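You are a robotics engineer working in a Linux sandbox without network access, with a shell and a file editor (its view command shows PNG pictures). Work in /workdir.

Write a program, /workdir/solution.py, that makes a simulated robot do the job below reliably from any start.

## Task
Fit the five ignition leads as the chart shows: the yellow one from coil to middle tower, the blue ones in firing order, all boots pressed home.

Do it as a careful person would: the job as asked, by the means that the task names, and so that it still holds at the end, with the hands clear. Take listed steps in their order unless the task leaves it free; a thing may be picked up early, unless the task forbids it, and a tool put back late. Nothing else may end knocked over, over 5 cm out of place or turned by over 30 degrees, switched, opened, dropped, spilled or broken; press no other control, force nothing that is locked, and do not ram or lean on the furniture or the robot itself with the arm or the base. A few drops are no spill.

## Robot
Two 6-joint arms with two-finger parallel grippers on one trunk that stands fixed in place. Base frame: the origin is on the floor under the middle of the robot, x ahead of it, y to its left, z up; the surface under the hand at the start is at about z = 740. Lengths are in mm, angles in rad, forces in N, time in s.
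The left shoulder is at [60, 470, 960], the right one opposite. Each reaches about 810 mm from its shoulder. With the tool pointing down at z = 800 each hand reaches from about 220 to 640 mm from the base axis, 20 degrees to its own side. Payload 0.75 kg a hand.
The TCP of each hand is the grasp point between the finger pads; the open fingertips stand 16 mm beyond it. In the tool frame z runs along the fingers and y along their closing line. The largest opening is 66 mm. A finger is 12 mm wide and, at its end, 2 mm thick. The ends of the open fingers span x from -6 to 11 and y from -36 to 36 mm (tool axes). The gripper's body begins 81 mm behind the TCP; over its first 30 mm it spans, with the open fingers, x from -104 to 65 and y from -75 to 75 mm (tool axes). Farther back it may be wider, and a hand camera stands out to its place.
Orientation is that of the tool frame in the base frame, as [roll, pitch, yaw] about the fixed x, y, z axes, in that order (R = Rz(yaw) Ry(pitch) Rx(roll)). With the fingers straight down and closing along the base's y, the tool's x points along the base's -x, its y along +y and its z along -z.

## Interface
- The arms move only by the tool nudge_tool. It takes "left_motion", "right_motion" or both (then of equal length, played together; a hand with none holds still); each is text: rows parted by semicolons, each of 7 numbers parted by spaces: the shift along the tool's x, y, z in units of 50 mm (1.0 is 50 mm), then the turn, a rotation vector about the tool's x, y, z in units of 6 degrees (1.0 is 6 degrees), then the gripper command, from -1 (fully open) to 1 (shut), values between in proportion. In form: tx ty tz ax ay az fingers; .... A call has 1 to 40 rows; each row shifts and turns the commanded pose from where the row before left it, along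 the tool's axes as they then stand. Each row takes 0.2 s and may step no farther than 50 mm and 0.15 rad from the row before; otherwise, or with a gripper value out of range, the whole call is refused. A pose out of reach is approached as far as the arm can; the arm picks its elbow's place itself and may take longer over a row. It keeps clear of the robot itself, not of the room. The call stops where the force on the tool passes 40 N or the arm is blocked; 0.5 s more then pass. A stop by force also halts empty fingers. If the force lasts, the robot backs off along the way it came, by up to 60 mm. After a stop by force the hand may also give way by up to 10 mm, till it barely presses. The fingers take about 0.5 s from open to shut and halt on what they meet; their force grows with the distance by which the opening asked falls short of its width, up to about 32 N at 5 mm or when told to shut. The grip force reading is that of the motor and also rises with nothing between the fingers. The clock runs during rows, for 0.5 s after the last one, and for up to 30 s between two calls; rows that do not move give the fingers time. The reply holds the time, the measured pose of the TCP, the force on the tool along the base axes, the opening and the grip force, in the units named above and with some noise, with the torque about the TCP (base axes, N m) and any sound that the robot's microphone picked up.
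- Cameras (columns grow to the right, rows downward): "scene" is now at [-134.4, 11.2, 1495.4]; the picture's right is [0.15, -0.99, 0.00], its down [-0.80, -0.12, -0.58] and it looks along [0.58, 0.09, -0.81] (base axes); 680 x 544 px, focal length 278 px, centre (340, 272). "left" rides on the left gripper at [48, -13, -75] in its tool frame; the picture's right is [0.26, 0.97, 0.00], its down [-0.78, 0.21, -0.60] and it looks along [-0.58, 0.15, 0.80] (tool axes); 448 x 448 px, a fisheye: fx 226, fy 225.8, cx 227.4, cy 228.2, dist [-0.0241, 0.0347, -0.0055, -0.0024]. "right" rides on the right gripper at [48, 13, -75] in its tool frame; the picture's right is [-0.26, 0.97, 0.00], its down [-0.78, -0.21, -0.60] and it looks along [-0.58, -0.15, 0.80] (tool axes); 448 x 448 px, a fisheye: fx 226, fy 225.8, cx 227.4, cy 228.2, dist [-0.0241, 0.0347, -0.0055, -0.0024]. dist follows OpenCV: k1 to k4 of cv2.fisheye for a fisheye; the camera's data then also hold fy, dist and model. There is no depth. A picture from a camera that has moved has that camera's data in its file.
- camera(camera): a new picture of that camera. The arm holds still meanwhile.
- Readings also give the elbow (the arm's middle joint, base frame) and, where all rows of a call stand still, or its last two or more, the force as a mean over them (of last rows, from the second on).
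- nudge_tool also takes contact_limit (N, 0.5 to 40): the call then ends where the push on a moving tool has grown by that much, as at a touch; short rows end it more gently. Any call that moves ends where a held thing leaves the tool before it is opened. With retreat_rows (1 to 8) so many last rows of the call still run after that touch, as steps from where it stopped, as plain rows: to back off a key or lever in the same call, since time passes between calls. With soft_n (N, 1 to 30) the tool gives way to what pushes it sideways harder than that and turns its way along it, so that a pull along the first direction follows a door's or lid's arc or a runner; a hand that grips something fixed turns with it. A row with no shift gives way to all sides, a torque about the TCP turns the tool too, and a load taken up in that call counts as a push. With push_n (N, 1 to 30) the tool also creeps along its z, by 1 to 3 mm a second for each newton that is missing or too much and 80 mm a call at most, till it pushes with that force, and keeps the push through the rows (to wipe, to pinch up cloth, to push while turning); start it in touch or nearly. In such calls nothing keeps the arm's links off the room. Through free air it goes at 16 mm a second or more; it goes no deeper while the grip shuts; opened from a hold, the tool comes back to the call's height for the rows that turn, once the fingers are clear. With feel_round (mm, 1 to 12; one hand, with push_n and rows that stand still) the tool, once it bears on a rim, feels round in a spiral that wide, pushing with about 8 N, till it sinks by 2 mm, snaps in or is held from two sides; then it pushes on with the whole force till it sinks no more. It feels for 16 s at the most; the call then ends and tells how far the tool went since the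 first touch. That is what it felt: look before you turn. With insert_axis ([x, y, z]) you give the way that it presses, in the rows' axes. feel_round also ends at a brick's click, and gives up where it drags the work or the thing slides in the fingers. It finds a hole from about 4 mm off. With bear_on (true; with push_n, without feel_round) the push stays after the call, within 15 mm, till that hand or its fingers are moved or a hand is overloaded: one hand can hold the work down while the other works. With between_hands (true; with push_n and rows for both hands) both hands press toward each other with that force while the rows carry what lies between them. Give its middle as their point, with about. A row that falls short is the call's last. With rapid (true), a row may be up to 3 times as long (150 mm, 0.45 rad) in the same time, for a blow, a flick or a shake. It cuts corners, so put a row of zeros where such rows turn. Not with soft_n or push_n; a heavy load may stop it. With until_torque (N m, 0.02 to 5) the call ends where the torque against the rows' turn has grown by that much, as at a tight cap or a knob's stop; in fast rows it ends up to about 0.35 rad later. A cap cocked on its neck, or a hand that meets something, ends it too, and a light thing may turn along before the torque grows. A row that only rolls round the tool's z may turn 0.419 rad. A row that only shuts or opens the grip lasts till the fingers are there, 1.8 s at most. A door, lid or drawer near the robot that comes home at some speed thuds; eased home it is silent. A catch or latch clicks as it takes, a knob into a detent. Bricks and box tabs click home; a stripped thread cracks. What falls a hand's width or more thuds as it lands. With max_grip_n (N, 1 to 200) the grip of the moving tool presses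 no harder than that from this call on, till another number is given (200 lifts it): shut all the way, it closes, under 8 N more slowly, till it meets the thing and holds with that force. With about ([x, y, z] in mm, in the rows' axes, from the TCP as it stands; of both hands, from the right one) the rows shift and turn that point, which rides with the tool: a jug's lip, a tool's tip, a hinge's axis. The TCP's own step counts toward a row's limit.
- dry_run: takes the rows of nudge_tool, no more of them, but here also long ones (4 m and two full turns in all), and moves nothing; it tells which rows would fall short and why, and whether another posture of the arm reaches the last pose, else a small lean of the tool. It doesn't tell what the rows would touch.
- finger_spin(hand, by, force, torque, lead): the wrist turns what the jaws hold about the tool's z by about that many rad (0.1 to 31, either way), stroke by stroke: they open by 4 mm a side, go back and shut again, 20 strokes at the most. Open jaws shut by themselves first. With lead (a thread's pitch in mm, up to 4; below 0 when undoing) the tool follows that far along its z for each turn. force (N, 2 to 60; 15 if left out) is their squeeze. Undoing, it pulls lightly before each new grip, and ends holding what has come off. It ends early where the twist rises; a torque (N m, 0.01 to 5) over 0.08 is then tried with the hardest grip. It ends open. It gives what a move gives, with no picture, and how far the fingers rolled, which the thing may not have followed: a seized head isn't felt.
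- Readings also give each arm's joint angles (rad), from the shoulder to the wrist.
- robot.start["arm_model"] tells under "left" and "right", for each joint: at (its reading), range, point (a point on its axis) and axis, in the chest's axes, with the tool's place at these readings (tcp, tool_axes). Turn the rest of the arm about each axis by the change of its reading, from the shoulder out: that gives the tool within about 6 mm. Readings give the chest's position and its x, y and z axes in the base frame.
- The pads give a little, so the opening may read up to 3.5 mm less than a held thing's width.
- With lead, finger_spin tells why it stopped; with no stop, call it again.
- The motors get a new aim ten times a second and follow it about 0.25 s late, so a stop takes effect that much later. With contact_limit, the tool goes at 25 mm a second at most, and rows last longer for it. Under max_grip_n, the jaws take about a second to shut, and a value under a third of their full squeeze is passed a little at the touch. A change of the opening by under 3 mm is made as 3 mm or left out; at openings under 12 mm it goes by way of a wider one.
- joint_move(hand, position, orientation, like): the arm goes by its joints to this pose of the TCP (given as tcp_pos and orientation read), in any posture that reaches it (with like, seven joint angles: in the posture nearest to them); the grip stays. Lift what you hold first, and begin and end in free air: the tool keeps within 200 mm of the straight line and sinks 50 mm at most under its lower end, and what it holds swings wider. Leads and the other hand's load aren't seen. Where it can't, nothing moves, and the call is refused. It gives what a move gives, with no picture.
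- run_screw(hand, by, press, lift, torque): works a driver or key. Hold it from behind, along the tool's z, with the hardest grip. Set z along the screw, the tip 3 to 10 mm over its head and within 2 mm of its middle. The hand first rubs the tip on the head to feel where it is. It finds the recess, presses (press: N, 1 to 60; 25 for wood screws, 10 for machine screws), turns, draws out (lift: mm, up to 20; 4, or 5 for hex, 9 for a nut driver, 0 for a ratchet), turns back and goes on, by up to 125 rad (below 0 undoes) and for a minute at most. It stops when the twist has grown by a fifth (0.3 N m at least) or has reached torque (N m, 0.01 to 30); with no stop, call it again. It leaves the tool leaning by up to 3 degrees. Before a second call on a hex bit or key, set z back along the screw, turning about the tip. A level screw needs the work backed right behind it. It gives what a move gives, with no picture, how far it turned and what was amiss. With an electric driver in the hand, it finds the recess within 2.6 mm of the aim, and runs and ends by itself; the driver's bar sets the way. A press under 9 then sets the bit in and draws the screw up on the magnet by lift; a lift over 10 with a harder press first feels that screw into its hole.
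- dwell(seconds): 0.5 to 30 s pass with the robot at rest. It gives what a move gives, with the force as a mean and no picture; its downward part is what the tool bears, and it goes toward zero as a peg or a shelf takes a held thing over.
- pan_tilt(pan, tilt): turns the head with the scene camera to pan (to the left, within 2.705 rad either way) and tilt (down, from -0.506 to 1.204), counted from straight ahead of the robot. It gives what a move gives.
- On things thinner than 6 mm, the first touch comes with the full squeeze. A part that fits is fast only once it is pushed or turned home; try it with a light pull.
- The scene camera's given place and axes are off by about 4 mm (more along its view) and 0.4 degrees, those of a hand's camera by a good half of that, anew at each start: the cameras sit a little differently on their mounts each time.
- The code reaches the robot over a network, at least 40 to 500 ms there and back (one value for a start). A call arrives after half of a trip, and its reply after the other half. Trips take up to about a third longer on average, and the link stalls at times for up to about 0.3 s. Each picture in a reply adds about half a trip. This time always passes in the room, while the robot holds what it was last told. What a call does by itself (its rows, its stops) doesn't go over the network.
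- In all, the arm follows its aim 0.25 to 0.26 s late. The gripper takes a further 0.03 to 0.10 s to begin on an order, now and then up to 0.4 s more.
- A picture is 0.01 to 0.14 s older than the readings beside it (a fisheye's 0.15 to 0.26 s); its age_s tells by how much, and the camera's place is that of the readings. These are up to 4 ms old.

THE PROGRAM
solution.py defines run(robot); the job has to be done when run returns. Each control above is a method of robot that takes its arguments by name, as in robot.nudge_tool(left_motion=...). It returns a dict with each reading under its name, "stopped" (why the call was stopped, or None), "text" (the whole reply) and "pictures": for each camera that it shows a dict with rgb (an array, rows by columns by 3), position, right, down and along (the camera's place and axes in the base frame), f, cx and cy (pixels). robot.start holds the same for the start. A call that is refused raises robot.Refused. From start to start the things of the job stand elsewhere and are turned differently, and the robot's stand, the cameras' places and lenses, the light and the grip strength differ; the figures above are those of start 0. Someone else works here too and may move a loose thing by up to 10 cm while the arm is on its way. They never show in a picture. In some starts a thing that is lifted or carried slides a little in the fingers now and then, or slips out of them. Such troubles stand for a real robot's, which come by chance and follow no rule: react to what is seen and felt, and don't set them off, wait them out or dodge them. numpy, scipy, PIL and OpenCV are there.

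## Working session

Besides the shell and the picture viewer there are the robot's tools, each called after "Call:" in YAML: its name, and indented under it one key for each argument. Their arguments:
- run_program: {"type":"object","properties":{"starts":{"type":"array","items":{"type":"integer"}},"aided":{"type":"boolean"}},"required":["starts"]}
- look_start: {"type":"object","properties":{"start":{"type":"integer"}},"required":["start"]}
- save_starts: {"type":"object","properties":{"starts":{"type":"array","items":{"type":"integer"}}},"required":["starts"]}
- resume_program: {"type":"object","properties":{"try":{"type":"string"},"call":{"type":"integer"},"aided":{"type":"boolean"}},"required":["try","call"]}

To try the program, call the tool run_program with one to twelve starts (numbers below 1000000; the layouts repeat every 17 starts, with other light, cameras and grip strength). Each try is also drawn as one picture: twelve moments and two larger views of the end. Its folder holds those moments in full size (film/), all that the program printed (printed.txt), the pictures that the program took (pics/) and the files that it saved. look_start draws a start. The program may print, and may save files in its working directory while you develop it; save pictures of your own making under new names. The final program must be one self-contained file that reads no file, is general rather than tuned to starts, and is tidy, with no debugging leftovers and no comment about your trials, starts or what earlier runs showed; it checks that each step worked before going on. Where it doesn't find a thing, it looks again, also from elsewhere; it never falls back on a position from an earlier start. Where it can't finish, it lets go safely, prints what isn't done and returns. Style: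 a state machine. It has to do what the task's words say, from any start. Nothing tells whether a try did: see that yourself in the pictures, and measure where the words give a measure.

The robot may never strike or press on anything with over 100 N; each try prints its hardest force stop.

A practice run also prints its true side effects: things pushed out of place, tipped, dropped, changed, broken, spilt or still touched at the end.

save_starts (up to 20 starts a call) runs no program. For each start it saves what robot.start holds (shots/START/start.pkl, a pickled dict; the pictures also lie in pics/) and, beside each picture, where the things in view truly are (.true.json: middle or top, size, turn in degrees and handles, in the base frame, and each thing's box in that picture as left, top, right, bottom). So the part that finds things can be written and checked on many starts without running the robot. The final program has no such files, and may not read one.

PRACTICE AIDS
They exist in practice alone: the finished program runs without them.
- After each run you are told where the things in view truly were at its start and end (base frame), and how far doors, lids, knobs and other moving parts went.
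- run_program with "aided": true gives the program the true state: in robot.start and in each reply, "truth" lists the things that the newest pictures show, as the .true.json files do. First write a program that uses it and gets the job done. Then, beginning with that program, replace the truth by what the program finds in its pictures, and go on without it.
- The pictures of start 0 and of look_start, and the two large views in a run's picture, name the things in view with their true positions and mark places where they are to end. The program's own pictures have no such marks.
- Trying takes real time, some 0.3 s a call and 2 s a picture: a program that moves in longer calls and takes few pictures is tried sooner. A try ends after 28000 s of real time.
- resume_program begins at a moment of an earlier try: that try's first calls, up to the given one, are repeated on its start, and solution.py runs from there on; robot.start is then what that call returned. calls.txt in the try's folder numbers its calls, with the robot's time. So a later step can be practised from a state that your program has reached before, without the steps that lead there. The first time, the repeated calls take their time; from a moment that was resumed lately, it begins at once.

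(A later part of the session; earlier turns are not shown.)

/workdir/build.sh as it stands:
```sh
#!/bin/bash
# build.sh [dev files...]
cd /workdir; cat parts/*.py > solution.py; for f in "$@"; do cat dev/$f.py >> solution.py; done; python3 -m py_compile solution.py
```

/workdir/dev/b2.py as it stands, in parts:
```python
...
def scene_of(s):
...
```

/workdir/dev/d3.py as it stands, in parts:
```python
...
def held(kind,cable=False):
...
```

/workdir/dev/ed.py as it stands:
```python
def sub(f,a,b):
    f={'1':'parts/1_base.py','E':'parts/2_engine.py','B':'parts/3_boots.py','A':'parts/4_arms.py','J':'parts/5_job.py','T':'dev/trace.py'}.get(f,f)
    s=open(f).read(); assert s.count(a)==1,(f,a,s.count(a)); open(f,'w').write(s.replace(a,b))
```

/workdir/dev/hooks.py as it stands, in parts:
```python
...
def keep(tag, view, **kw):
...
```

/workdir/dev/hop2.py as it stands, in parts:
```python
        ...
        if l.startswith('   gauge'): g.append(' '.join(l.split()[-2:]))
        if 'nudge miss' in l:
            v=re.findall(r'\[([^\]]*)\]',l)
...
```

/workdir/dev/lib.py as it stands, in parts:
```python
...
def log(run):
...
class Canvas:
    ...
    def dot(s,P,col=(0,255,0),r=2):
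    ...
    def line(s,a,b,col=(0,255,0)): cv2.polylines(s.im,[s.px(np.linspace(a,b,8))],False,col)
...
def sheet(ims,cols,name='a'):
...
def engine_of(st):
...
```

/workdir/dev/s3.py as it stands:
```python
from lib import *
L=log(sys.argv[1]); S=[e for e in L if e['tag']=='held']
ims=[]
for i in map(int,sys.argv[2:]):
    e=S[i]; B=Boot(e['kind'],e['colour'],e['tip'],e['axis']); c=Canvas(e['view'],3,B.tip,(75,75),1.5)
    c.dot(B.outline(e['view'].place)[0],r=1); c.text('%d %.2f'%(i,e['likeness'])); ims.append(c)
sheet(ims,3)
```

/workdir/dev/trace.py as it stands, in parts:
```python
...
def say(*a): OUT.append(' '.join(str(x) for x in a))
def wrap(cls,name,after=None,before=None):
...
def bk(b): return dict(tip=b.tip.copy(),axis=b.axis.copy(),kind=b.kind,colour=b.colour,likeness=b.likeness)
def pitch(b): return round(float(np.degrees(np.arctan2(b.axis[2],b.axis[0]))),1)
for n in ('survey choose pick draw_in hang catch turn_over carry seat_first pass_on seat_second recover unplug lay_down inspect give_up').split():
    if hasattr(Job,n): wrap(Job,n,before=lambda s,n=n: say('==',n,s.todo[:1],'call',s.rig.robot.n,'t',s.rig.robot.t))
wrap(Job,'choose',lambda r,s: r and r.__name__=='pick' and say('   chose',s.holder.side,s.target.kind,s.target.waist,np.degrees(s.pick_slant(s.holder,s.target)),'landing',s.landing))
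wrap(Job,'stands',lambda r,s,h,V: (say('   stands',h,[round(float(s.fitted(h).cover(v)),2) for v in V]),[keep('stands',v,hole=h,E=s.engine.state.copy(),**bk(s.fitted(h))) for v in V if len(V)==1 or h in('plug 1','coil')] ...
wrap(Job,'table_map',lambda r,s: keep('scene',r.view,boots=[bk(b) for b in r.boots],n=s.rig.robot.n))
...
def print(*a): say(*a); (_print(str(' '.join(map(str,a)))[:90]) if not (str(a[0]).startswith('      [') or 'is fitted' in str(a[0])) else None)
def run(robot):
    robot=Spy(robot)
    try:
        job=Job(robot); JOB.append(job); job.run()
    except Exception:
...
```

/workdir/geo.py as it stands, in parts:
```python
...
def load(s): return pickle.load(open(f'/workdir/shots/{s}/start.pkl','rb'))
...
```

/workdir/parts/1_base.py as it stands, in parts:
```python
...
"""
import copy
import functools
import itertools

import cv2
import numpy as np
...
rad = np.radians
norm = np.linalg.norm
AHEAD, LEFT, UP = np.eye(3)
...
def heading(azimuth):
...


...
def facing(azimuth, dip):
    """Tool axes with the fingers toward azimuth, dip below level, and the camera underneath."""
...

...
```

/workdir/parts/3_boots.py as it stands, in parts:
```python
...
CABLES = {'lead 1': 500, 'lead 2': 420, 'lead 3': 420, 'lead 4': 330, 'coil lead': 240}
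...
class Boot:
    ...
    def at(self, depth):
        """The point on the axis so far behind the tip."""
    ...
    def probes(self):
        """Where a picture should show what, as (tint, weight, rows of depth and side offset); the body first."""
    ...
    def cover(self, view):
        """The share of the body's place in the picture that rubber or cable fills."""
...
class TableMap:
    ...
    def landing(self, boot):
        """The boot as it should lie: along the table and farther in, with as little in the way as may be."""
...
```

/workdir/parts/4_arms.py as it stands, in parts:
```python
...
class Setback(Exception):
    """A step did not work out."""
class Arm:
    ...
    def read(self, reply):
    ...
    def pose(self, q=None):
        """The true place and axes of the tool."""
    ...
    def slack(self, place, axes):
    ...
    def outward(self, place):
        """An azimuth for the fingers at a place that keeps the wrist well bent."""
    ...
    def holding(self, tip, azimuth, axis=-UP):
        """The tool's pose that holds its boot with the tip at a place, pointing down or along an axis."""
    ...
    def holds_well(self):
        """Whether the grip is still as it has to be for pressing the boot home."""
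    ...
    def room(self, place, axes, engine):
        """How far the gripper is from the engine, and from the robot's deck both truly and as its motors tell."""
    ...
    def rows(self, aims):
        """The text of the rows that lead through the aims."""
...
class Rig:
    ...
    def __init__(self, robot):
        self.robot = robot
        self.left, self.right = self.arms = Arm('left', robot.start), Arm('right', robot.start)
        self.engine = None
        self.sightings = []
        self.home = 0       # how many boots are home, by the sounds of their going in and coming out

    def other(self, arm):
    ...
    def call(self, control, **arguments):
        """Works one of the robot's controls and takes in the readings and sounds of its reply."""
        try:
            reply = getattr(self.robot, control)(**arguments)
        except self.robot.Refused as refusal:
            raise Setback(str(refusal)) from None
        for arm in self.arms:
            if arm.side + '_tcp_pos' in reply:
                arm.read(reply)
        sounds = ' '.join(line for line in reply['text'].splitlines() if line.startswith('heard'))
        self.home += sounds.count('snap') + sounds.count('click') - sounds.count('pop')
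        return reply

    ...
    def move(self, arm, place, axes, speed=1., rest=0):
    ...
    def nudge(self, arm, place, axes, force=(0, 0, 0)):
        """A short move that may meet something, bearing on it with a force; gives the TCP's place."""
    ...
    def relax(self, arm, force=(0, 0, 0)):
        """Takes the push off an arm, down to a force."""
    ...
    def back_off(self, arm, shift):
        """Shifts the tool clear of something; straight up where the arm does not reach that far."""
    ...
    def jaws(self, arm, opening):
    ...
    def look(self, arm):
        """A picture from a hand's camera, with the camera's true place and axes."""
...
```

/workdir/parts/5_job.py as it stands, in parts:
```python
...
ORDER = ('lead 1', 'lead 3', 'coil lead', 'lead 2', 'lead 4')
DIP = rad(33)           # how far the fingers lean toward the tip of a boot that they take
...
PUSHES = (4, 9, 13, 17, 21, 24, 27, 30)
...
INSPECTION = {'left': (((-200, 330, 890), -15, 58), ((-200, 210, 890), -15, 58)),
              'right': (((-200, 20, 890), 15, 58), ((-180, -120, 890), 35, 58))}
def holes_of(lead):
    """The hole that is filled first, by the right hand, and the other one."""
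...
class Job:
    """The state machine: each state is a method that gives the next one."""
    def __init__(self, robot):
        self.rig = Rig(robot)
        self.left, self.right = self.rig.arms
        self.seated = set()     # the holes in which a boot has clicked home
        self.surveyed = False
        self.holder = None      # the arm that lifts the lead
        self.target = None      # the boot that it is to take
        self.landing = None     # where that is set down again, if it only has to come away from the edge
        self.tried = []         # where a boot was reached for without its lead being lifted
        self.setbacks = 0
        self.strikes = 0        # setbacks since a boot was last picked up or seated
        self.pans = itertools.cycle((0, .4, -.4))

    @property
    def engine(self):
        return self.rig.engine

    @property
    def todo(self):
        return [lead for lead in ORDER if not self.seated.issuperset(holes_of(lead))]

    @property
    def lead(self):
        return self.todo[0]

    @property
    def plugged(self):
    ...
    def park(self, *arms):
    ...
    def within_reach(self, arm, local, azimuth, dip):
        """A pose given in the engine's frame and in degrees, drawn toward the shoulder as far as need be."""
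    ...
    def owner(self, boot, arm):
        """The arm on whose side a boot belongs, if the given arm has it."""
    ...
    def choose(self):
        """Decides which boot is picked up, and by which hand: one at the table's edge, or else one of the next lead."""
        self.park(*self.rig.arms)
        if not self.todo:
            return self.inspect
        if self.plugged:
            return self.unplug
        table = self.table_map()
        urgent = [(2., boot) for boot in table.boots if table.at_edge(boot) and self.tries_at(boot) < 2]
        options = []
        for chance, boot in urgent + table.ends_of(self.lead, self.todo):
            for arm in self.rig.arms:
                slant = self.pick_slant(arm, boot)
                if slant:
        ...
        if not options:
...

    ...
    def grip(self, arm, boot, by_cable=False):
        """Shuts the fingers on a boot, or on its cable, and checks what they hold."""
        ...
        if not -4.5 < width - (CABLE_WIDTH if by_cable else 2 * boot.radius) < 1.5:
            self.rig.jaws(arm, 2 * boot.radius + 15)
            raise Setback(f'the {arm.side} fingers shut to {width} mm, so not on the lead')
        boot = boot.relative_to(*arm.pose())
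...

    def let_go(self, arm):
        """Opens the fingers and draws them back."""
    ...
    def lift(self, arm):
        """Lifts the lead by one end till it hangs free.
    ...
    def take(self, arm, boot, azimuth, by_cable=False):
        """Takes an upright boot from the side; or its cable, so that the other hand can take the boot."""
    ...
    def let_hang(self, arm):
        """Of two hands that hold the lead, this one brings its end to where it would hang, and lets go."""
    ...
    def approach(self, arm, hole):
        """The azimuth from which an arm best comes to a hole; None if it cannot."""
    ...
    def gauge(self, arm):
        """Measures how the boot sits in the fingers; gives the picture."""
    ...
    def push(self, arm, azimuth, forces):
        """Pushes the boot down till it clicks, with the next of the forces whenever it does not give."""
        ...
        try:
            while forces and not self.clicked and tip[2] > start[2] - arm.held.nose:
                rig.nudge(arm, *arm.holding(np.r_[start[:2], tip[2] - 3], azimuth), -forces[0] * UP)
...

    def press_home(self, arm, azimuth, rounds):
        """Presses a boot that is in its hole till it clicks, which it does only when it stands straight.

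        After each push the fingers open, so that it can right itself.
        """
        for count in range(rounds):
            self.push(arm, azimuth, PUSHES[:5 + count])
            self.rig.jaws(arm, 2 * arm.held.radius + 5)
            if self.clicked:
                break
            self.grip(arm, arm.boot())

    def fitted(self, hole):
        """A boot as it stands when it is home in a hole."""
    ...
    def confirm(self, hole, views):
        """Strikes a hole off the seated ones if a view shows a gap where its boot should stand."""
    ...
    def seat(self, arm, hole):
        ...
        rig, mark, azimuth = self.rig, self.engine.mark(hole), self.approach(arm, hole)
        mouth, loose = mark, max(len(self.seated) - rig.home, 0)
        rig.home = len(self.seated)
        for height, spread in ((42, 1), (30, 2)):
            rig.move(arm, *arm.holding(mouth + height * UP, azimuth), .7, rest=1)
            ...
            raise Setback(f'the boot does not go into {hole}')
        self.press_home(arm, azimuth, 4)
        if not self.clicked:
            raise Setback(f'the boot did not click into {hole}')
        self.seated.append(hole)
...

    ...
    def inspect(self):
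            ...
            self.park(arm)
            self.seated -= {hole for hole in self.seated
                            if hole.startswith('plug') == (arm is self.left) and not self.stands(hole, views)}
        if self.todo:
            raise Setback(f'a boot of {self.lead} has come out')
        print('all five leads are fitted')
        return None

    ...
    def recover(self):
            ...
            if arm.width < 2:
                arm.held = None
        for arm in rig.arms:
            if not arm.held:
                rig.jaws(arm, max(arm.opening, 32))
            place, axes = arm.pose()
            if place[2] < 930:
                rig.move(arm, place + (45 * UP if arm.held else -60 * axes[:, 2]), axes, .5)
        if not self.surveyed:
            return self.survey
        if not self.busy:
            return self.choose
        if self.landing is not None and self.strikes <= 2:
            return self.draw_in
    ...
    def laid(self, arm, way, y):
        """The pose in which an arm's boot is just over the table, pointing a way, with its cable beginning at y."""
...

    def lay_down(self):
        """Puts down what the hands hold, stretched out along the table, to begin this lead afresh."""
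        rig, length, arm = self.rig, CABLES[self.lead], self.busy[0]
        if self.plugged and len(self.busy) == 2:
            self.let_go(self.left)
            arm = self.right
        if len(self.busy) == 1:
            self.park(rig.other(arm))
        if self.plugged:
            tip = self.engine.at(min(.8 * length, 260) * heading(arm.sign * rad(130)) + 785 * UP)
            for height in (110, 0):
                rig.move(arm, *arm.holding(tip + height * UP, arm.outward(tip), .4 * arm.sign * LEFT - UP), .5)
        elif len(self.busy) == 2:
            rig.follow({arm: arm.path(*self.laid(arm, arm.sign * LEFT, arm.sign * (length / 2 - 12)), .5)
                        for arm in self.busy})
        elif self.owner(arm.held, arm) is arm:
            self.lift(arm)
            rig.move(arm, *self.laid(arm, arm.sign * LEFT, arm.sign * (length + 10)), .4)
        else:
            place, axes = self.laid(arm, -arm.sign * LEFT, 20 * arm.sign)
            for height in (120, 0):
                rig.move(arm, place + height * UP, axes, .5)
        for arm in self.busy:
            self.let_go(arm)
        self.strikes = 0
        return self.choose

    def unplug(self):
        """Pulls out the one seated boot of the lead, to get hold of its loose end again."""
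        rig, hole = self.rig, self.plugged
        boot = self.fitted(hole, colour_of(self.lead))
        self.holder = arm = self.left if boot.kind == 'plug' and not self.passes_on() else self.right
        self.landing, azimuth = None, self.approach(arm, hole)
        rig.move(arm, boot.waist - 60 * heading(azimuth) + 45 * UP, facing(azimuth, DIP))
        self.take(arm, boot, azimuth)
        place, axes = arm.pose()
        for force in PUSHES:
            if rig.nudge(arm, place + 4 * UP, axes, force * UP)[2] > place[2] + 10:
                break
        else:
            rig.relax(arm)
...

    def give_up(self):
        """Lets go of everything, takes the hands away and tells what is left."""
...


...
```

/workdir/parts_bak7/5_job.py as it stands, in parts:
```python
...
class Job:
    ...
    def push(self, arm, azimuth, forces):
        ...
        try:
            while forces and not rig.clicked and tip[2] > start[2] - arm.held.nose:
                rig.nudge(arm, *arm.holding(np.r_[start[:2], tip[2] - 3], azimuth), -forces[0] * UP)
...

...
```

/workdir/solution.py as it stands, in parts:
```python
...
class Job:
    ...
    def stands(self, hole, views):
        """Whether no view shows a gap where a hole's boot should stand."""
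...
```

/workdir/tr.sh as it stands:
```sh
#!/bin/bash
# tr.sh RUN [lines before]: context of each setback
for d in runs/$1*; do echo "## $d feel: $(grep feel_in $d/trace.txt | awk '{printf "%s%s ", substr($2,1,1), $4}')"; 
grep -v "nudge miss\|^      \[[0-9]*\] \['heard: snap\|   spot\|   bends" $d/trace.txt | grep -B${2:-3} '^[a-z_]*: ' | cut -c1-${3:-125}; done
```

```bash
cd /workdir && PYTHONPATH=dev python3 - <<'E'
from ed import sub
sub('A',"""        self.home = 0       # how many boots are home, by the sounds of their going in and coming out
""","""        self.clicked = False    # the boot in hand has been heard to go home
        self.popped = False     # another one has been heard to come loose
""")
sub('A',"""        sounds = ' '.join(line for line in reply['text'].splitlines() if line.startswith('heard'))
        self.home += sounds.count('snap') + sounds.count('click') - sounds.count('pop')
""","""        for sound in re.findall('snap|click|pop', ' '.join(re.findall('heard.*', reply['text']))):
            self.popped |= sound == 'pop' and not self.clicked
            self.clicked = sound != 'pop'
""")
sub('1',"import itertools\n","import itertools\nimport re\n")
sub('J','''    @property
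    def clicked(self):
        """Whether one more boot has been heard to go home than is known to be seated."""
        return self.rig.home > len(self.seated)

''','')
sub('J',"while forces and not self.clicked and","while forces and not rig.clicked and")
sub('J','''        After each push the fingers open, so that it can right itself.
        """
        for count in range(rounds):
            self.push(arm, azimuth, PUSHES[:5 + count])
            self.rig.jaws(arm, 2 * arm.held.radius + 5)
            if self.clicked:
                break
            self.grip(arm, arm.boot())
''','''        After each push the fingers open, so that it can right itself.  Tells whether it clicked.
        """
        rig = self.rig
        try:
            for count in range(rounds):
                self.push(arm, azimuth, PUSHES[:5 + count])
                rig.jaws(arm, 2 * arm.held.radius + 5)
                if rig.clicked:
                    break
                self.grip(arm, arm.boot())
        except Setback:
            if not rig.clicked:
                raise
        clicked, rig.clicked = rig.clicked, False
        return clicked
''')
sub('J','''        mouth, loose = mark, max(len(self.seated) - rig.home, 0)
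        rig.home = len(self.seated)
''','''        mouth, rig.clicked = mark, False
''')
sub('J','''        self.press_home(arm, azimuth, 4)
        if not self.clicked:
''','''        if not self.press_home(arm, azimuth, 4):
''')
sub('J',"self.seated = set()     #","self.seated = []        #")
sub('J',"if not self.seated.issuperset(holes_of(lead))]","if not set(holes_of(lead)).issubset(self.seated)]")
sub('J','''            self.seated -= {hole for hole in self.seated
                            if hole.startswith('plug') == (arm is self.left) and not self.stands(hole, views)}
        if self.todo:
            raise Setback(f'a boot of {self.lead} has come out')
''','''            for hole in self.seated:
                if hole.startswith('plug') == (arm is self.left):
                    self.confirm(hole, views)
        if self.rig.popped:
            return self.choose
''')
sub('J','''        self.park(*self.rig.arms)
        if not self.todo:''','''        self.park(*self.rig.arms)
        if self.rig.popped:
            return self.press_again
        if not self.todo:''')
sub('J','''            self.rig.jaws(arm, 2 * boot.radius + 15)
            raise''','''            arm.held = None
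            self.rig.jaws(arm, 2 * boot.radius + 15)
            raise''')
sub('J','''            place, axes = arm.pose()
            if place[2] < 930:
                rig.move(arm, place + (45 * UP if arm.held else -60 * axes[:, 2]), axes, .5)
''','''            place, axes = arm.pose()
            if place[2] < 930:
                with contextlib.suppress(Setback):
                    rig.back_off(arm, 45 * UP if arm.held else -60 * axes[:, 2])
''')
sub('1',"import copy\n","import contextlib\nimport copy\n")
sub('J',"if self.landing is not None and self.strikes <= 2:","if self.landing and self.strikes <= 2:")
s=open('parts/5_job.py').read()
a=s.index("    def lay_down(self"); b=s.index("    def give_up(self")
s=s[:a]+'''    def lay_down(self):
        """Puts down what the hands hold, stretched out along the table, to begin this lead afresh."""
        rig, length = self.rig, CABLES[self.lead]
        if len(self.busy) == 2:
            if self.plugged:
                self.let_go(self.left)
            else:
                self.let_hang(self.left if self.right.holds_well() else self.right)
        arm, = self.busy
        self.park(rig.other(arm))
        if self.plugged:
            tip = self.engine.at(min(.8 * length, 260) * heading(arm.sign * rad(130)) + 785 * UP)
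            for height in (110, 0):
                rig.move(arm, *arm.holding(tip + height * UP, arm.outward(tip), .4 * arm.sign * LEFT - UP), .5)
        elif self.owner(arm.held, arm) is arm:
            self.lift(arm)
            rig.move(arm, *self.laid(arm, arm.sign * LEFT, arm.sign * (length + 10)), .4)
        else:
            place, axes = self.laid(arm, -arm.sign * LEFT, 20 * arm.sign)
            for height in (120, 0):
                rig.move(arm, place + height * UP, axes, .5)
        self.let_go(arm)
        self.strikes = 0
        return self.choose

    def take_seated(self, hole):
        """Takes hold of the boot that stands in a hole; gives the arm that has it and its azimuth."""
        arm = self.left if hole.startswith('plug') and self.approach(self.left, hole) is not None else self.right
        boot, azimuth = self.fitted(hole), self.approach(arm, hole)
        arm.opening = 2 * boot.radius + 16
        self.rig.move(arm, boot.waist - 70 * heading(azimuth) + 45 * UP, facing(azimuth, DIP), rest=1)
        self.confirm(hole, [self.rig.look(arm)])
        self.take(arm, boot, azimuth)
        return arm, azimuth

    def press_again(self):
        """Presses the seated boots once more, the last first, till the one that has come loose clicks."""
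        self.rig.popped = False
        for hole in self.seated[::-1]:
            arm, azimuth = self.take_seated(hole)
            try:
                clicked = self.press_home(arm, azimuth, 2)
                self.let_go(arm)
            finally:
                arm.held = None
            self.park(arm)
            if clicked:
                break
        return self.choose

    def unplug(self):
        """Pulls out the one seated boot of the lead, to get hold of its loose end again."""
        rig, hole = self.rig, self.plugged
        arm, _ = self.take_seated(hole)
        self.holder, self.landing, rig.clicked = arm, None, True
        place, axes = arm.pose()
        for force in PUSHES:
            if rig.nudge(arm, place + 4 * UP, axes, force * UP)[2] > place[2] + 10:
                break
        else:
            rig.relax(arm)
            self.let_go(arm)
            raise Setback(f'the boot does not come out of {hole}')
        self.seated.remove(hole)
        rig.back_off(arm, (place[2] + 70 - arm.pose()[0][2]) * UP)
        self.gauge(arm)
        return self.hang

'''+s[b:]
open('parts/5_job.py','w').write(s)
sub('T',"recover unplug","recover press_again unplug")
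s=open('dev/trace.py').read(); a=s.index("wrap(Job,'stands'"); b=s.index("\n",a)
s=s[:a]+"""wrap(Job,'confirm',before=lambda s,h,V: (say('   stands',h,[round(float(s.fitted(h).cover(v)),2) for v in V]),[keep('stands',v,hole=h,E=s.engine.state.copy(),**bk(s.fitted(h))) for v in V if len(V)==1 or h in('plug 1','coil')]))"""+s[b:]
s=s.replace("s.target)),'landing',s.landing)","s.target)),'landing',s.landing and s.landing.waist)")
open('dev/trace.py','w').write(s)
E
./build.sh hooks trace; grep -h stands runs/027_start[79]/trace.txt | awk '{printf "%s; ", $0}' | sed 's/   stands //g'; cd dev; cat > s4.py <<'E'
from lib import *
L=log(sys.argv[1]); S=[e for e in L if e['tag']=='stands'][-4:]
ims=[]
for e in S:
    c=Canvas(e['view'],1.6,None,(224,224),1.3); J=Job.__new__(Job); J.rig=type('R',(),dict(engine=engine_of(e['E'])))
    for h in [h for l in ORDER for h in holes_of(l)]:
        B=J.fitted(h); c.dot(B.at(B.probes()[0][2][:,0]),r=1)
    ims.append(c)
sheet(ims,2)
E
python3 s4.py 027_start9
```

```text
tower 1 [1.0]; plug 1 [1.0]; tower 3 [1.0]; plug 3 [1.0]; middle tower [1.0]; coil [1.0]; tower 2 [1.0]; plug 2 [1.0]; tower 4 [1.0]; plug 4 [1.0]; plug 1 [1.0, 1.0]; plug 2 [1.0, 1.0]; plug 3 [1.0, 1.0]; plug 4 [1.0, 1.0]; tower 1 [0.93, 0.81]; tower 3 [0.91, 0.78]; tower 2 [0.99, 0.85]; coil [1.0, 1.0]; middle tower [0.95, 1.0]; tower 4 [1.0, 1.0]; tower 1 [1.0]; plug 1 [0.99]; tower 3 [1.0]; plug 3 [1.0]; middle tower [1.0]; coil [1.0]; tower 2 [1.0]; plug 2 [1.0]; tower 4 [1.0]; plug 4 [1.0]; plug 3 [1.0, 0.98]; plug 4 [0.94, 0.92]; plug 1 [0.99, 1.0]; plug 2 [0.93, 1.0]; middle tower [1.0, 1.0]; tower 3 [1.0, 0.82]; tower 1 [0.94, 0.81]; tower 2 [1.0, 0.91]; coil [1.0, 0.82]; tower 4 [1.0, 1.0]; 
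```

View /workdir/view/a.png

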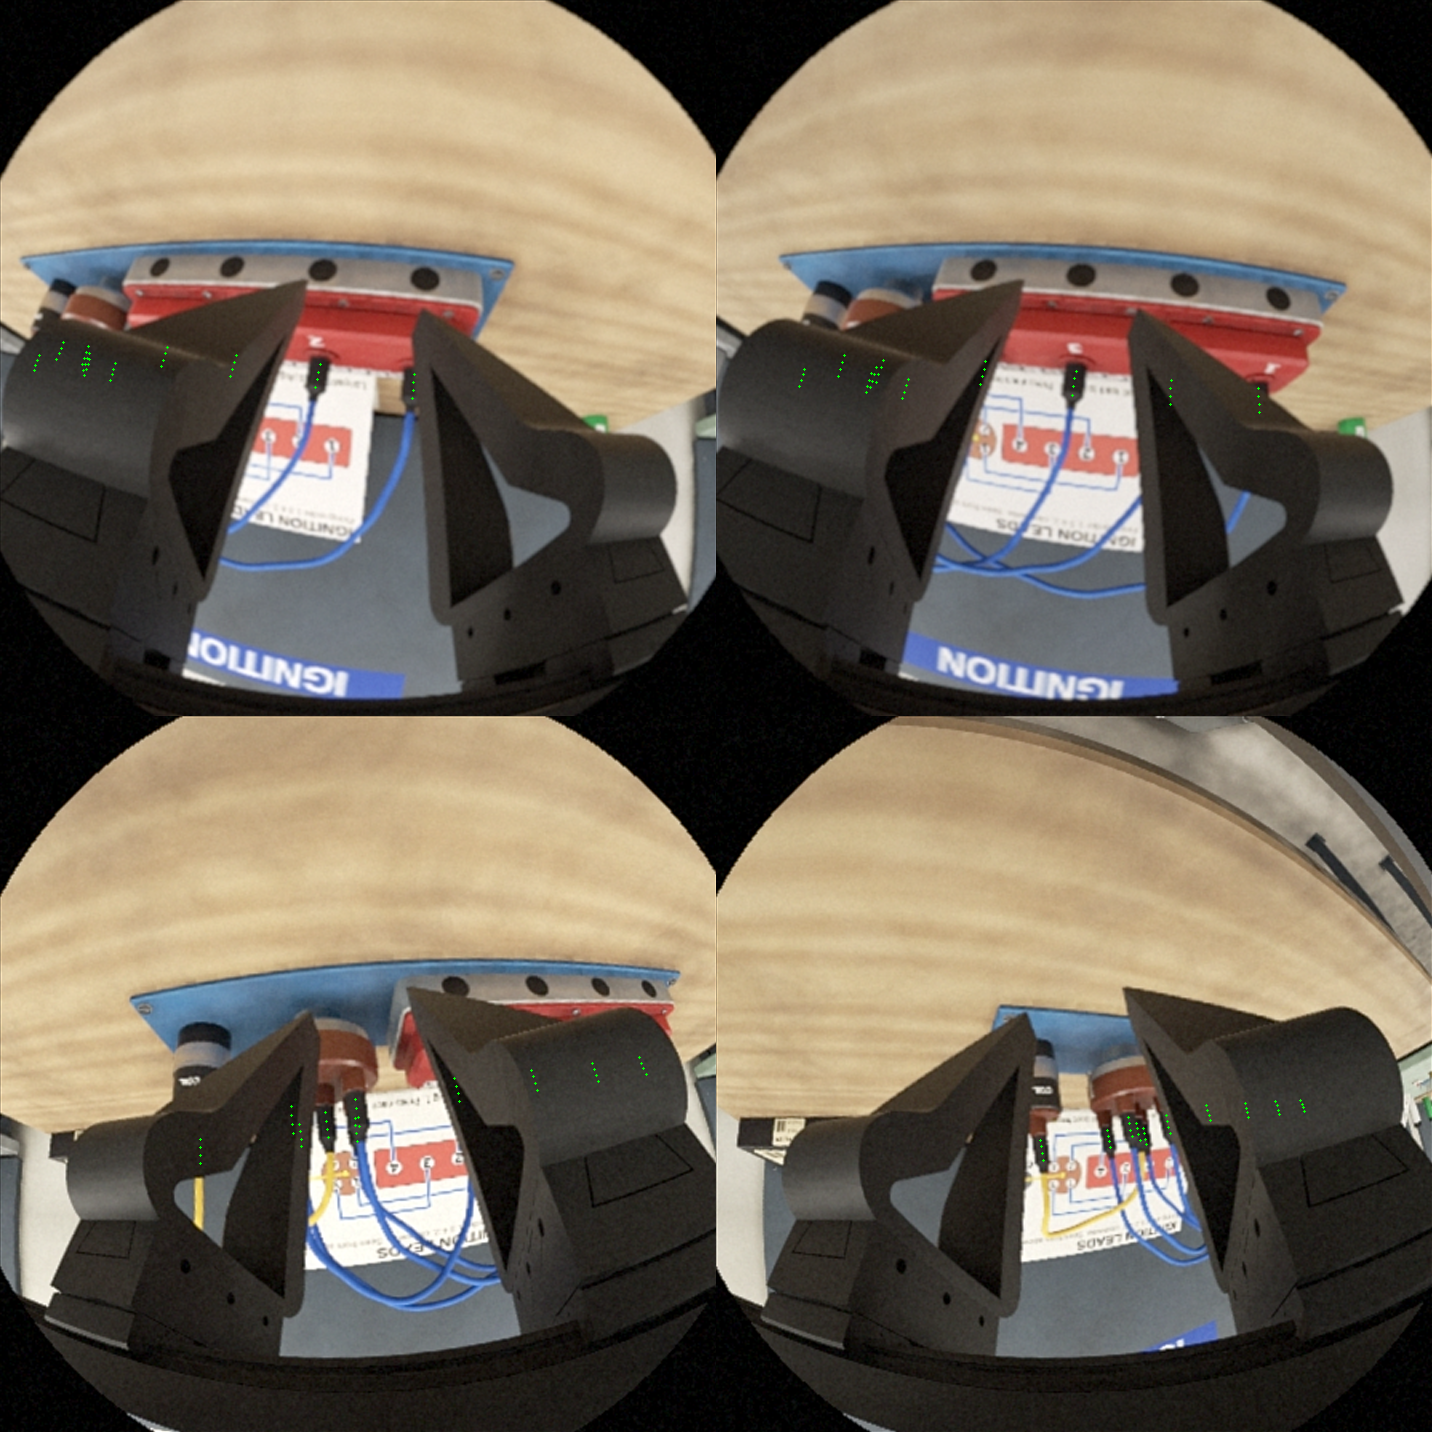

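```bash
cd /workdir && PYTHONPATH=dev python3 - <<'E'
from ed import sub
sub('J',"""INSPECTION = {'left': (((-200, 330, 890), -15, 58), ((-200, 210, 890), -15, 58)),
              'right': (((-200, 20, 890), 15, 58), ((-180, -120, 890), 35, 58))}""","""INSPECTION = {'left': (((-160, 240, 950), -10, 38),),
              'right': (((-160, 40, 950), 5, 38), ((-150, -110, 950), 25, 38))}""")
sub('J','''            views = []
            for pose in INSPECTION''','''            arm.opening, views = 66, []
            for pose in INSPECTION''')
sub('B','''        points = self.at(rows[:, 0]) + rows[:, 1:] * side
''','''        points = self.at(rows[:, 0]) + rows[:, 1:] * side / 2
''')
sub('J',"for view in views) < .6:","for view in views) < .5:")
E
cd dev && cat > insp.py <<'E'
from b2 import *
class R: pass
for s in (0,1,3,4,6,7,10,12,13):
    e,v,E=scene_of(s)
    r=R(); r.start=pickle.load(open(f'/workdir/shots/{s}/start.pkl','rb')); J=Job(r); J.rig.engine=E
    print(s,[(round(a.slack(*J.within_reach(a,*p)),2),round(norm(J.within_reach(a,*p)[0]-E.at(p[0]))),round(a.room(*J.within_reach(a,*p),E))) for a in J.rig.arms for p in INSPECTION[a.side]])
E
python3 insp.py | sed 's/np.float64//g'; cd ..; ./build.sh hooks trace
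```

```text
0 [((0.57), 0, 98), ((0.69), 0, 98), ((0.1), 80, 98)]
1 [((0.63), 0, 97), ((0.62), 0, 97), ((0.11), 130, 97)]
3 [((0.58), 0, 113), ((0.55), 0, 113), ((0.12), 180, 98)]
4 [((0.41), 0, 97), ((0.64), 0, 97), ((0.23), 0, 101)]
6 [((0.66), 0, 113), ((0.47), 0, 113), ((0.11), 140, 98)]
7 [((0.73), 0, 98), ((0.57), 0, 98), ((0.14), 110, 98)]
10 [((0.5), 0, 97), ((0.76), 0, 97), ((0.16), 0, 97)]
12 [((0.43), 0, 98), ((0.66), 0, 98), ((0.23), 0, 98)]
13 [((0.57), 0, 112), ((0.56), 0, 112), ((0.13), 180, 98)]
```

```bash
cd /workdir && PYTHONPATH=dev python3 - <<'E'
from ed import sub
sub('J',"((-150, -110, 950), 25, 38))","((-150, -80, 950), -5, 38))")
E
cd dev; python3 insp.py | sed 's/np.float64//g' | cut -d' ' -f1,8-; cd ..; ./build.sh hooks trace
```

```text
0 ((0.68), 0, 98)]
1 ((0.6), 0, 97)]
3 ((0.52), 0, 121)]
4 ((0.81), 0, 102)]
6 ((0.41), 0, 118)]
7 ((0.52), 0, 98)]
10 ((0.75), 0, 97)]
12 ((0.81), 0, 98)]
13 ((0.53), 0, 118)]
```

Call:
run_program:
  starts: [10,11,16,8]
  aided: true

```text
start 10: the program ran to its end; ended at 873 s after 509 calls; force stops 0; side effects: none; picture: runs/028_start10/film.png
truly, at the start (base frame, mm): blue plug lead middle [269.0, 1.0, 744.0]; plug boot middle [276.0, 282.0, 749.0], turned 179.0 degrees; tower boot middle [262.0, -273.0, 748.0], turned 179.0 degrees; blue plug lead middle [322.0, 135.0, 744.0]; plug boot middle [312.0, 376.0, 749.0], turned -178.0 degrees; tower boot middle [330.0, -99.0, 748.0], turned -178.0 degrees; blue plug lead middle [345.0, -79.0, 744.0]; plug boot middle [372.0, 161.0, 749.0], turned 173.0 degrees; tower boot middle [318.0, -311.0, 748.0], turned 173.0 degrees; blue plug lead middle [392.0, 218.0, 745.0]; plug boot middle [381.0, 414.0, 749.0],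 turned -177.0 degrees; tower boot middle [404.0, 30.0, 748.0], turned -177.0 degrees; yellow coil lead middle [435.0, -206.0, 745.0]; tower boot middle [426.0, -62.0, 748.0], turned -176.0 degrees; tower boot middle [444.0, -350.0, 748.0], turned -176.0 degrees
truly, at the end (base frame, mm): blue plug lead middle [550.0, 109.0, 956.0]; plug boot middle [525.0, 275.0, 821.0], turned -155.0 degrees; tower boot middle [550.0, -55.0, 846.0], turned 16.0 degrees; blue plug lead middle [546.0, 6.0, 951.0]; plug boot middle [525.0, 115.0, 821.0], turned -158.0 degrees; tower boot middle [550.0, -105.0, 846.0], turned 18.0 degrees; blue plug lead middle [529.0, 75.0, 945.0]; plug boot middle [525.0, 195.0, 821.0], turned -158.0 degrees; tower boot middle [500.0, -55.0, 846.0], turned 23.0 degrees; blue plug lead middle [516.0, -33.0, 936.0]; plug boot middle [525.0, 35.0, 822.0], turned -165.0 degrees; tower boot middle [500.0, -105.0, 846.0], turned 20.0 degrees; yellow coil lead middle [540.0, -141.0, 924.0]; tower boot middle [530.0, -192.0, 858.0], turned -84.0 degrees; tower boot middle [525.0, -80.0, 846.0], turned 23.0 degrees
all five leads are fitted

start 11: the program ran to its end; ended at 905 s after 544 calls; force stops 0; side effects: none; picture: runs/028_start11/film.png
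truly, at the start (base frame, mm): blue plug lead middle [351.0, 37.0, 744.0]; plug boot middle [379.0, 317.0, 749.0], turned 177.0 degrees; tower boot middle [322.0, -235.0, 748.0], turned 174.0 degrees; blue plug lead middle [314.0, 197.0, 744.0]; plug boot middle [330.0, 437.0, 749.0], turned -179.0 degrees; tower boot middle [261.0, -29.0, 748.0], turned 161.0 degrees; blue plug lead middle [345.0, -96.0, 747.0]; plug boot middle [291.0, 137.0, 750.0], turned -168.0 degrees; tower boot middle [357.0, -329.0, 748.0], turned 177.0 degrees; blue plug lead middle [399.0, 214.0, 745.0]; plug boot middle [396.0, 410.0, 749.0], turned -179.0 degrees; tower boot middle [402.0, 25.0, 748.0], turned -179.0 degrees; yellow coil lead middle [403.0, -192.0, 745.0]; tower boot middle [399.0, -48.0, 748.0], turned -178.0 degrees; tower boot middle [407.0, -336.0, 748.0], turned -178.0 degrees
truly, at the end (base frame, mm): blue plug lead middle [556.0, 119.0, 955.0]; plug boot middle [525.0, 275.0, 821.0], turned -161.0 degrees; tower boot middle [550.0, -55.0, 846.0], turned 23.0 degrees; blue plug lead middle [526.0, 70.0, 946.0]; plug boot middle [525.0, 195.0, 821.0], turned -158.0 degrees; tower boot middle [500.0, -55.0, 846.0], turned 22.0 degrees; blue plug lead middle [540.0, 7.0, 951.0]; plug boot middle [525.0, 115.0, 821.0], turned -23.0 degrees; tower boot middle [550.0, -105.0, 846.0], turned -129.0 degrees; blue plug lead middle [514.0, -32.0, 936.0]; plug boot middle [525.0, 35.0, 821.0], turned -163.0 degrees; tower boot middle [500.0, -105.0, 846.0], turned 22.0 degrees; yellow coil lead middle [541.0, -144.0, 921.0]; tower boot middle [530.0, -192.0, 858.0], turned -90.0 degrees; tower boot middle [525.0, -80.0, 846.0], turned 22.0 degrees
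all five leads are fitted

start 16: the program ran to its end; ended at 757 s after 452 calls; force stops 0; side effects: none; picture: runs/028_start16/film.png
truly, at the start (base frame, mm): blue plug lead middle [277.0, -72.0, 744.0]; plug boot middle [272.0, 209.0, 749.0], turned -179.0 degrees; tower boot middle [282.0, -346.0, 748.0], turned -179.0 degrees; blue plug lead middle [308.0, 129.0, 744.0]; plug boot middle [274.0, 368.0, 749.0], turned -172.0 degrees; tower boot middle [341.0, -103.0, 748.0], turned -172.0 degrees; blue plug lead middle [360.0, 20.0, 744.0]; plug boot middle [357.0, 261.0, 749.0], turned -179.0 degrees; tower boot middle [363.0, -214.0, 748.0], turned -179.0 degrees; blue plug lead middle [397.0, 242.0, 745.0]; plug boot middle [399.0, 438.0, 749.0], turned 179.0 degrees; tower boot middle [394.0, 53.0, 748.0], turned 179.0 degrees; yellow coil lead middle [407.0, -166.0, 745.0]; tower boot middle [400.0, -22.0, 748.0], turned -177.0 degrees; tower boot middle [413.0, -310.0, 748.0], turned -177.0 degrees
truly, at the end (base frame, mm): blue plug lead middle [555.0, 70.0, 955.0]; plug boot middle [525.0, 225.0, 821.0], turned -157.0 degrees; tower boot middle [550.0, -105.0, 846.0], turned 23.0 degrees; blue plug lead middle [547.0, -44.0, 951.0]; plug boot middle [525.0, 65.0, 821.0], turned -158.0 degrees; tower boot middle [550.0, -155.0, 846.0], turned 20.0 degrees; blue plug lead middle [529.0, 26.0, 945.0]; plug boot middle [525.0, 145.0, 821.0], turned -157.0 degrees; tower boot middle [500.0, -105.0, 846.0], turned 23.0 degrees; blue plug lead middle [516.0, -83.0, 936.0]; plug boot middle [525.0, -15.0, 821.0], turned -177.0 degrees; tower boot middle [500.0, -155.0, 846.0], turned 22.0 degrees; yellow coil lead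 middle [540.0, -190.0, 924.0]; tower boot middle [530.0, -242.0, 858.0], turned -82.0 degrees; tower boot middle [525.0, -130.0, 846.0], turned 23.0 degrees
all five leads are fitted

start 8: the program ran to its end; ended at 834 s after 512 calls; force stops 0; side effects: none; picture: runs/028_start8/film.png
truly, at the start (base frame, mm): blue plug lead middle [290.0, 1.0, 744.0]; plug boot middle [265.0, 281.0, 749.0], turned -175.0 degrees; tower boot middle [314.0, -272.0, 748.0], turned -175.0 degrees; blue plug lead middle [336.0, 133.0, 744.0]; plug boot middle [356.0, 373.0, 749.0], turned 175.0 degrees; tower boot middle [330.0, -101.0, 748.0], turned -178.0 degrees; blue plug lead middle [371.0, -34.0, 744.0]; plug boot middle [368.0, 207.0, 749.0], turned -180.0 degrees; tower boot middle [379.0, -267.0, 748.0], turned -177.0 degrees; blue plug lead middle [437.0, 188.0, 745.0]; plug boot middle [464.0, 382.0, 749.0], turned 172.0 degrees; tower boot middle [411.0, 0.0, 748.0], turned 172.0 degrees; yellow coil lead middle [412.0, -284.0, 745.0]; tower boot middle [400.0, -140.0, 748.0], turned -175.0 degrees; tower boot middle [424.0, -427.0, 748.0], turned -175.0 degrees
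truly, at the end (base frame, mm): blue plug lead middle [556.0, 20.0, 955.0]; plug boot middle [525.0, 175.0, 821.0], turned -159.0 degrees; tower boot middle [550.0, -155.0, 846.0], turned 23.0 degrees; blue plug lead middle [550.0, -87.0, 951.0]; plug boot middle [525.0, 15.0, 821.0], turned -170.0 degrees; tower boot middle [550.0, -205.0, 846.0], turned 22.0 degrees; blue plug lead middle [526.0, -30.0, 946.0]; plug boot middle [525.0, 95.0, 821.0], turned -158.0 degrees; tower boot middle [500.0, -155.0, 846.0], turned 21.0 degrees; blue plug lead middle [514.0, -130.0, 936.0]; plug boot middle [525.0, -65.0, 821.0], turned 177.0 degrees; tower boot middle [500.0, -205.0, 846.0], turned 49.0 degrees; yellow coil lead middle [540.0, -240.0, 924.0]; tower boot middle [530.0, -292.0, 858.0], turned -81.0 degrees; tower boot middle [525.0, -180.0, 846.0], turned 23.0 degrees
all five leads are fitted
```

```bash
cd /workdir && ./tr.sh 028 2 150; python3 dev/hop2.py 028 029| tail -3; grep -A45 "seat plug 4" runs/028_start10/trace.txt | cut -c1-130 | sed 's/nudge miss//' | grep -v stands; for s in 10 11 16 8; do grep -c snap runs/028_start$s/trace.txt; grep "heard" runs/028_start$s/trace.txt | grep -v "snap'\]"; done; grep -h "stands.*, [01]" runs/028*/trace.txt | awk '{print $NF, $(NF-1)}' | sort | head -5
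```

```text
## runs/028_start10 feel: T4 T10 T14 T4 T19 T4 T19 T8 T8 T22 
## runs/028_start11 feel: T9 T5 T4 T5 T23 T7 T50 T9 T22 T27 
## runs/028_start16 feel: T10 T7 T4 T10 T5 T9 T10 T5 T26 T5 
## runs/028_start8 feel: T10 T10 T9 T9 T5 T10 T22 T4 T15 T35 
tower 20 entry [-0.55, 0.36] [0.8 0.6] inside [-1.07, 0.33] [0.5 0.4] hops 2.0 first [0.3 0.7] [0.6 0.9]
plug 16 entry [0.06, -0.11] [1.  0.9] inside [-0.66, 0.11] [0.8 0.3] hops 1.4 first [ 0.4 -0.4] [0.9 0.9]
coil 4 entry [0.91, 0.27] [0.7 0.4] inside [0.04, 0.54] [0.9 0.2] hops 1.0 first [0.9 0.3] [0.7 0.4]
   seat plug 4 -5
   gauge [38.79  0.29 31.05] 30.9 0.64
   spot plug 4 [(0.94, array([ 0.6 , -0.19,  0.  ]))]
       [1.62 0.44 3.31] F -0.0 [-9.5, 12.3, 4.2] [2.23 0.1  2.65] 
       [ 1.33 -0.89  5.15] F -0.0 [-3.7, 3.0, 5.3] [ 2.05 -1.63  0.5 ] 
       [ 0.72  0.25 -4.49] F 0 [-0.7, 1.1, -6.6] [ 0.79  0.43 -0.22] 
       [-0.84  0.31  0.39] F -0.0 [-11.5, 15.4, 4.3] [-1.14  0.53 -0.33] 
       [-0.74  0.    3.9 ] F -0.0 [-9.4, 14.9, 5.4] [-1.01  0.31 -0.82] 
       [-0.23 -1.09 -2.67] F 0 [-2.0, 1.8, -8.7] [-0.98 -0.93  1.54] 
       [-0.36  1.87  2.71] F -0.0 [2.5, -4.5, 4.9] [0.05 1.83 2.  ] 
       [-0.18  0.76  2.03] F -0.0 [-8.9, 10.8, 5.3] [ 0.45  0.7  -2.66] 
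       [0.28 0.54 2.77] F 3.0 [-2.9, 5.0, 6.7] [ 0.76  0.02 -5.94] 
       [-0.69  1.09 -1.86] F 9.0 [8.2, -7.2, 8.5] [ -0.46   0.65 -11.59] 
   feel_in True nudges 22
       [0.11 0.29 2.71] F 4.0 [4.5, -2.6, 8.1] [ -0.48   0.62 -11.9 ] 
       [0.36 0.23 2.5 ] F 9.0 [6.6, -6.2, 14.0] [ -0.05   0.65 -12.39] 
       [0.35 0.04 2.17] F 13.0 [7.3, -9.6, 18.0] [ -0.14   0.51 -13.22] 
       [0.54 0.25 2.27] F 17.0 [13.3, -10.6, 19.6] [ -0.07   0.44 -13.96] 
       [0.44 0.24 2.32] F 21.0 [17.5, -16.4, 23.9] [ -0.17   0.28 -14.66] 
   grip left 17.5 [1.77 0.   9.  ] 30.6
   again 6
       [0.32 0.28 2.72] F 4.0 [3.5, -0.2, 8.1] [ -1.89   0.02 -17.42] 
       [0.23 0.35 2.62] F 9.0 [4.9, -1.2, 13.4] [ -1.88   0.2  -17.78] 
       [0.04 0.54 2.58] F 13.0 [10.7, -6.0, 16.0] [ -2.1    0.32 -18.19] 
       [0.4  0.37 2.03] F 17.0 [13.7, -13.8, 19.6] [ -1.92   0.04 -19.17] 
       [0.2  0.68 2.39] F 21.0 [11.2, -6.1, 22.5] [ -2.26   0.1  -19.81] 
       [0.27 0.56 2.1 ] F 24.0 [16.7, -12.2, 24.8] [ -2.19  -0.15 -20.73] 
   grip left 17.5 [1.46 0.   9.11] 30.2
   again 7
       [ 0.28 -0.01  2.76] F 4.0 [3.2, 2.9, 8.4] [ -3.56   0.73 -23.13] 
       [ 0.3  -0.04  2.5 ] F 9.0 [5.9, 1.9, 13.3] [ -3.44   0.64 -23.59] 
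       [ 0.28 -0.44  2.35] F 13.0 [13.6, -11.7, 15.8] [ -3.45  -0.18 -24.21] 
       [ 0.07 -0.04  2.14] F 17.0 [9.1, -2.7, 18.4] [ -3.79   0.18 -25.05] 
       [0.38 0.21 1.95] F 21.0 [10.8, -5.7, 22.3] [ -3.8    0.28 -26.13] 
       [ 0.48 -0.06  2.11] F 24.0 [16.5, -14.8, 24.1] [ -3.83  -0.25 -27.06] 
       [0.6  0.04 1.84] F 27.0 [15.3, -10.2, 28.3] [ -3.82  -0.27 -28.28] 
   grip left 17.5 [1.56 0.   9.27] 30.1
   again 8
       [0.51 0.61 2.83] F 4.0 [6.7, -2.2, 6.5] [ -5.21   0.11 -30.8 ] 
       [0.39 0.67 2.69] F 9.0 [13.4, -9.9, 10.5] [ -5.2    0.19 -31.08] 
       [0.49 0.66 2.47] F 13.0 [8.3, -6.0, 16.0] [ -5.09   0.18 -31.58] 
       [0.7  0.98 2.26] F 17.0 [10.8, -6.3, 19.5] [ -5.06   0.42 -32.32] 
       [0.8  0.88 2.39] F 21.0 [9.5, -1.7, 23.7] [ -5.01   0.26 -32.93] 
       [0.79 0.9  2.98] F 24.0 [8.3, -4.2, 27.9] [ -5.12   0.17 -32.97] 
       [0.91 0.9  2.93] F 27.0 [10.0, -4.3, 32.4] [ -5.     0.2  -33.05] 
       [0.89 0.9  3.  ] F 30.0 [10.6, -3.5, 34.3] [ -5.02   0.18 -33.07] 
10
10
10
10
0.98] [1.0,
0.98] [1.0,
0.99] [1.0,
1.0] [0.98,
1.0] [0.99,
```

```bash
cd /workdir && grep -A60 "seat plug 4" runs/028_start10/trace.txt | cut -c1-130 | sed 's/nudge miss//' | tail -n +46 | head -12; cat dev/pr.py | head -30; python3 dev/pr.py 028 | cut -c1-170
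```

```text
       [0.89 0.9  3.  ] F 30.0 [10.6, -3.5, 34.3] [ -5.02   0.18 -33.07] 
      [495] ['heard: snap']
   SEATED plug 4 left tip-hole along/side/z [ -5.28   1.54 -32.76] axis [-0.01 -0.   -1.  ]
   stands plug 4 [1.0]
== choose [] call 499 t 843.4
== inspect [] call 500 t 848.6
   stands plug 1 [1.0]
   stands plug 3 [1.0]
   stands plug 2 [1.0]
   stands plug 4 [1.0]
   stands tower 1 [1.0, 1.0]
   stands tower 3 [1.0, 0.98]
import sys,glob,re
for f in sorted(sum([glob.glob(f'/workdir/runs/{r}*/trace.txt') for r in sys.argv[1:]],[])):
    print(f.split('/')[-2]); cur=None
    for l in open(f):
        if l.startswith('   seat '): hole=' '.join(l.split()[1:-1])
        if l.startswith('   gauge'): g=l.split(']')[1].split()[0]
        if 'feel_in True' in l: cur=[]; continue
        if cur is not None:
            if 'nudge miss' in l:
                v=re.findall(r'\[([^\]]*)\]',l); F=float(v[1].split(',')[2]); d=-float(v[2].split()[2]); cur.append('%.1f@%.0f%s'%(d,F,'*' if 'click' in l else ''))
            elif 'heard' in l and 'snap' in l: pass
            else: print('  ',hole,g,' '.join(cur[-7:]),'' if 'SEATED' in l else 'FAIL'); cur=None
028_start10
   tower 1 30.8 12.8@10 13.0@11 14.0@16* 
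   plug 1 30.8 13.6@8 14.1@15 15.1@18 15.4@25 16.3@26 FAIL
   tower 3 33.5 13.7@9* 
   plug 3 31.0 21.6@8 24.4@6 26.5@8 26.7@10 27.0@17 27.4@19 28.2@23* 
   middle tower 28.5 11.8@5 12.6@9 13.3@15 13.7@19* 
   coil 32.5 12.9@7 13.3@13 14.2@15 14.7@19* 
   tower 2 29.7 13.2@13 13.3@19 14.0@21* 
   plug 2 35.6 21.9@7 22.7@10 23.7@15 26.9@13 27.3@17 28.1@17 28.1@25 
   tower 4 33.4 13.1@13 13.6@16* 
   plug 4 30.9 11.9@8 12.4@14 13.2@18 14.0@20 14.7@24 FAIL
028_start11
   tower 1 32.3 12.4@11 13.4@17* 
   plug 1 32.5 21.2@7 24.5@12 25.6@14 28.0@16 28.0@22 28.1@25 28.1@29 
   tower 3 30.0 12.0@10 12.7@16 13.4@18* 
   plug 3 31.1 18.3@7 20.7@8 26.5@6 26.9@12 27.1@15 27.9@19* 
   middle tower 23.5 11.7@11 12.4@14 12.7@19* 
   coil 31.6 10.8@11 11.5@16 13.4@19* 
   tower 2 31.5 7.9@10 8.5@15 9.2@20 9.9@23 10.4@27 
   plug 2 31.0 20.4@9 21.4@8 22.6@12 25.5@17 25.9@20 26.7@25 28.1@22* 
   tower 4 33.2 11.3@11 11.8@17 12.8@19* 
   plug 4 31.3 18.1@6 21.9@8 24.5@7 26.0@8 26.9@18 27.4@17* 
028_start16
   tower 1 28.4 12.5@10 13.0@17 13.5@19 14.5@24* 
   plug 1 33.6 14.2@9 19.3@8 20.9@13 23.3@15 25.2@15 27.1@21 27.8@24 
   tower 3 33.3 12.9@12 13.8@14 14.3@17* 
   plug 3 31.3 20.7@5 22.2@8 26.5@12 26.8@14 27.0@20 27.9@24* 
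   middle tower 28.9 12.9@12 14.2@16* 
   coil 33.1 12.3@7 13.2@11 14.3@14* 
   tower 2 28.2 11.4@10 11.9@15 12.6@17 13.3@22 14.1@23* 
   plug 2 33.2 18.5@7 22.0@9 24.7@10 26.9@10 27.1@12 28.0@16* 
   tower 4 32.2 11.8@7 12.5@11 13.6@18 14.1@19* 
   plug 4 31.4 17.6@7 18.1@10 18.3@15 19.0@16 21.7@18 22.5@21 23.0@24 FAIL
028_start8
   tower 1 29.2 12.1@13 12.7@14 13.0@21 13.3@23 13.9@24* 
   plug 1 34.2 17.6@6 21.5@7 24.4@7 26.1@10 26.5@16 27.2@17* 
   tower 3 29.2 13.7@13 14.4@18* 
   plug 3 34.1 15.4@7 19.5@8 24.1@9 27.0@11 27.2@11 28.3@19* 
   middle tower 28.4 11.3@13 12.1@18 12.7@21 13.1@24 13.5@28* 
   coil 33.9 11.3@12 12.1@15 13.1@19 13.6@24 14.8@27* 
   tower 2 29.6 12.4@11 12.7@15 14.0@19* 
   plug 2 31.7 11.0@7 15.5@8 20.6@9 26.3@8 26.7@14 26.8@15 27.8@20* 
   tower 4 32.5 10.5@12 11.1@12 11.8@19 12.4@22 12.9@26 FAIL
   plug 4 33.3 18.1@8 21.9@13 25.4@14 28.5@17* 
```

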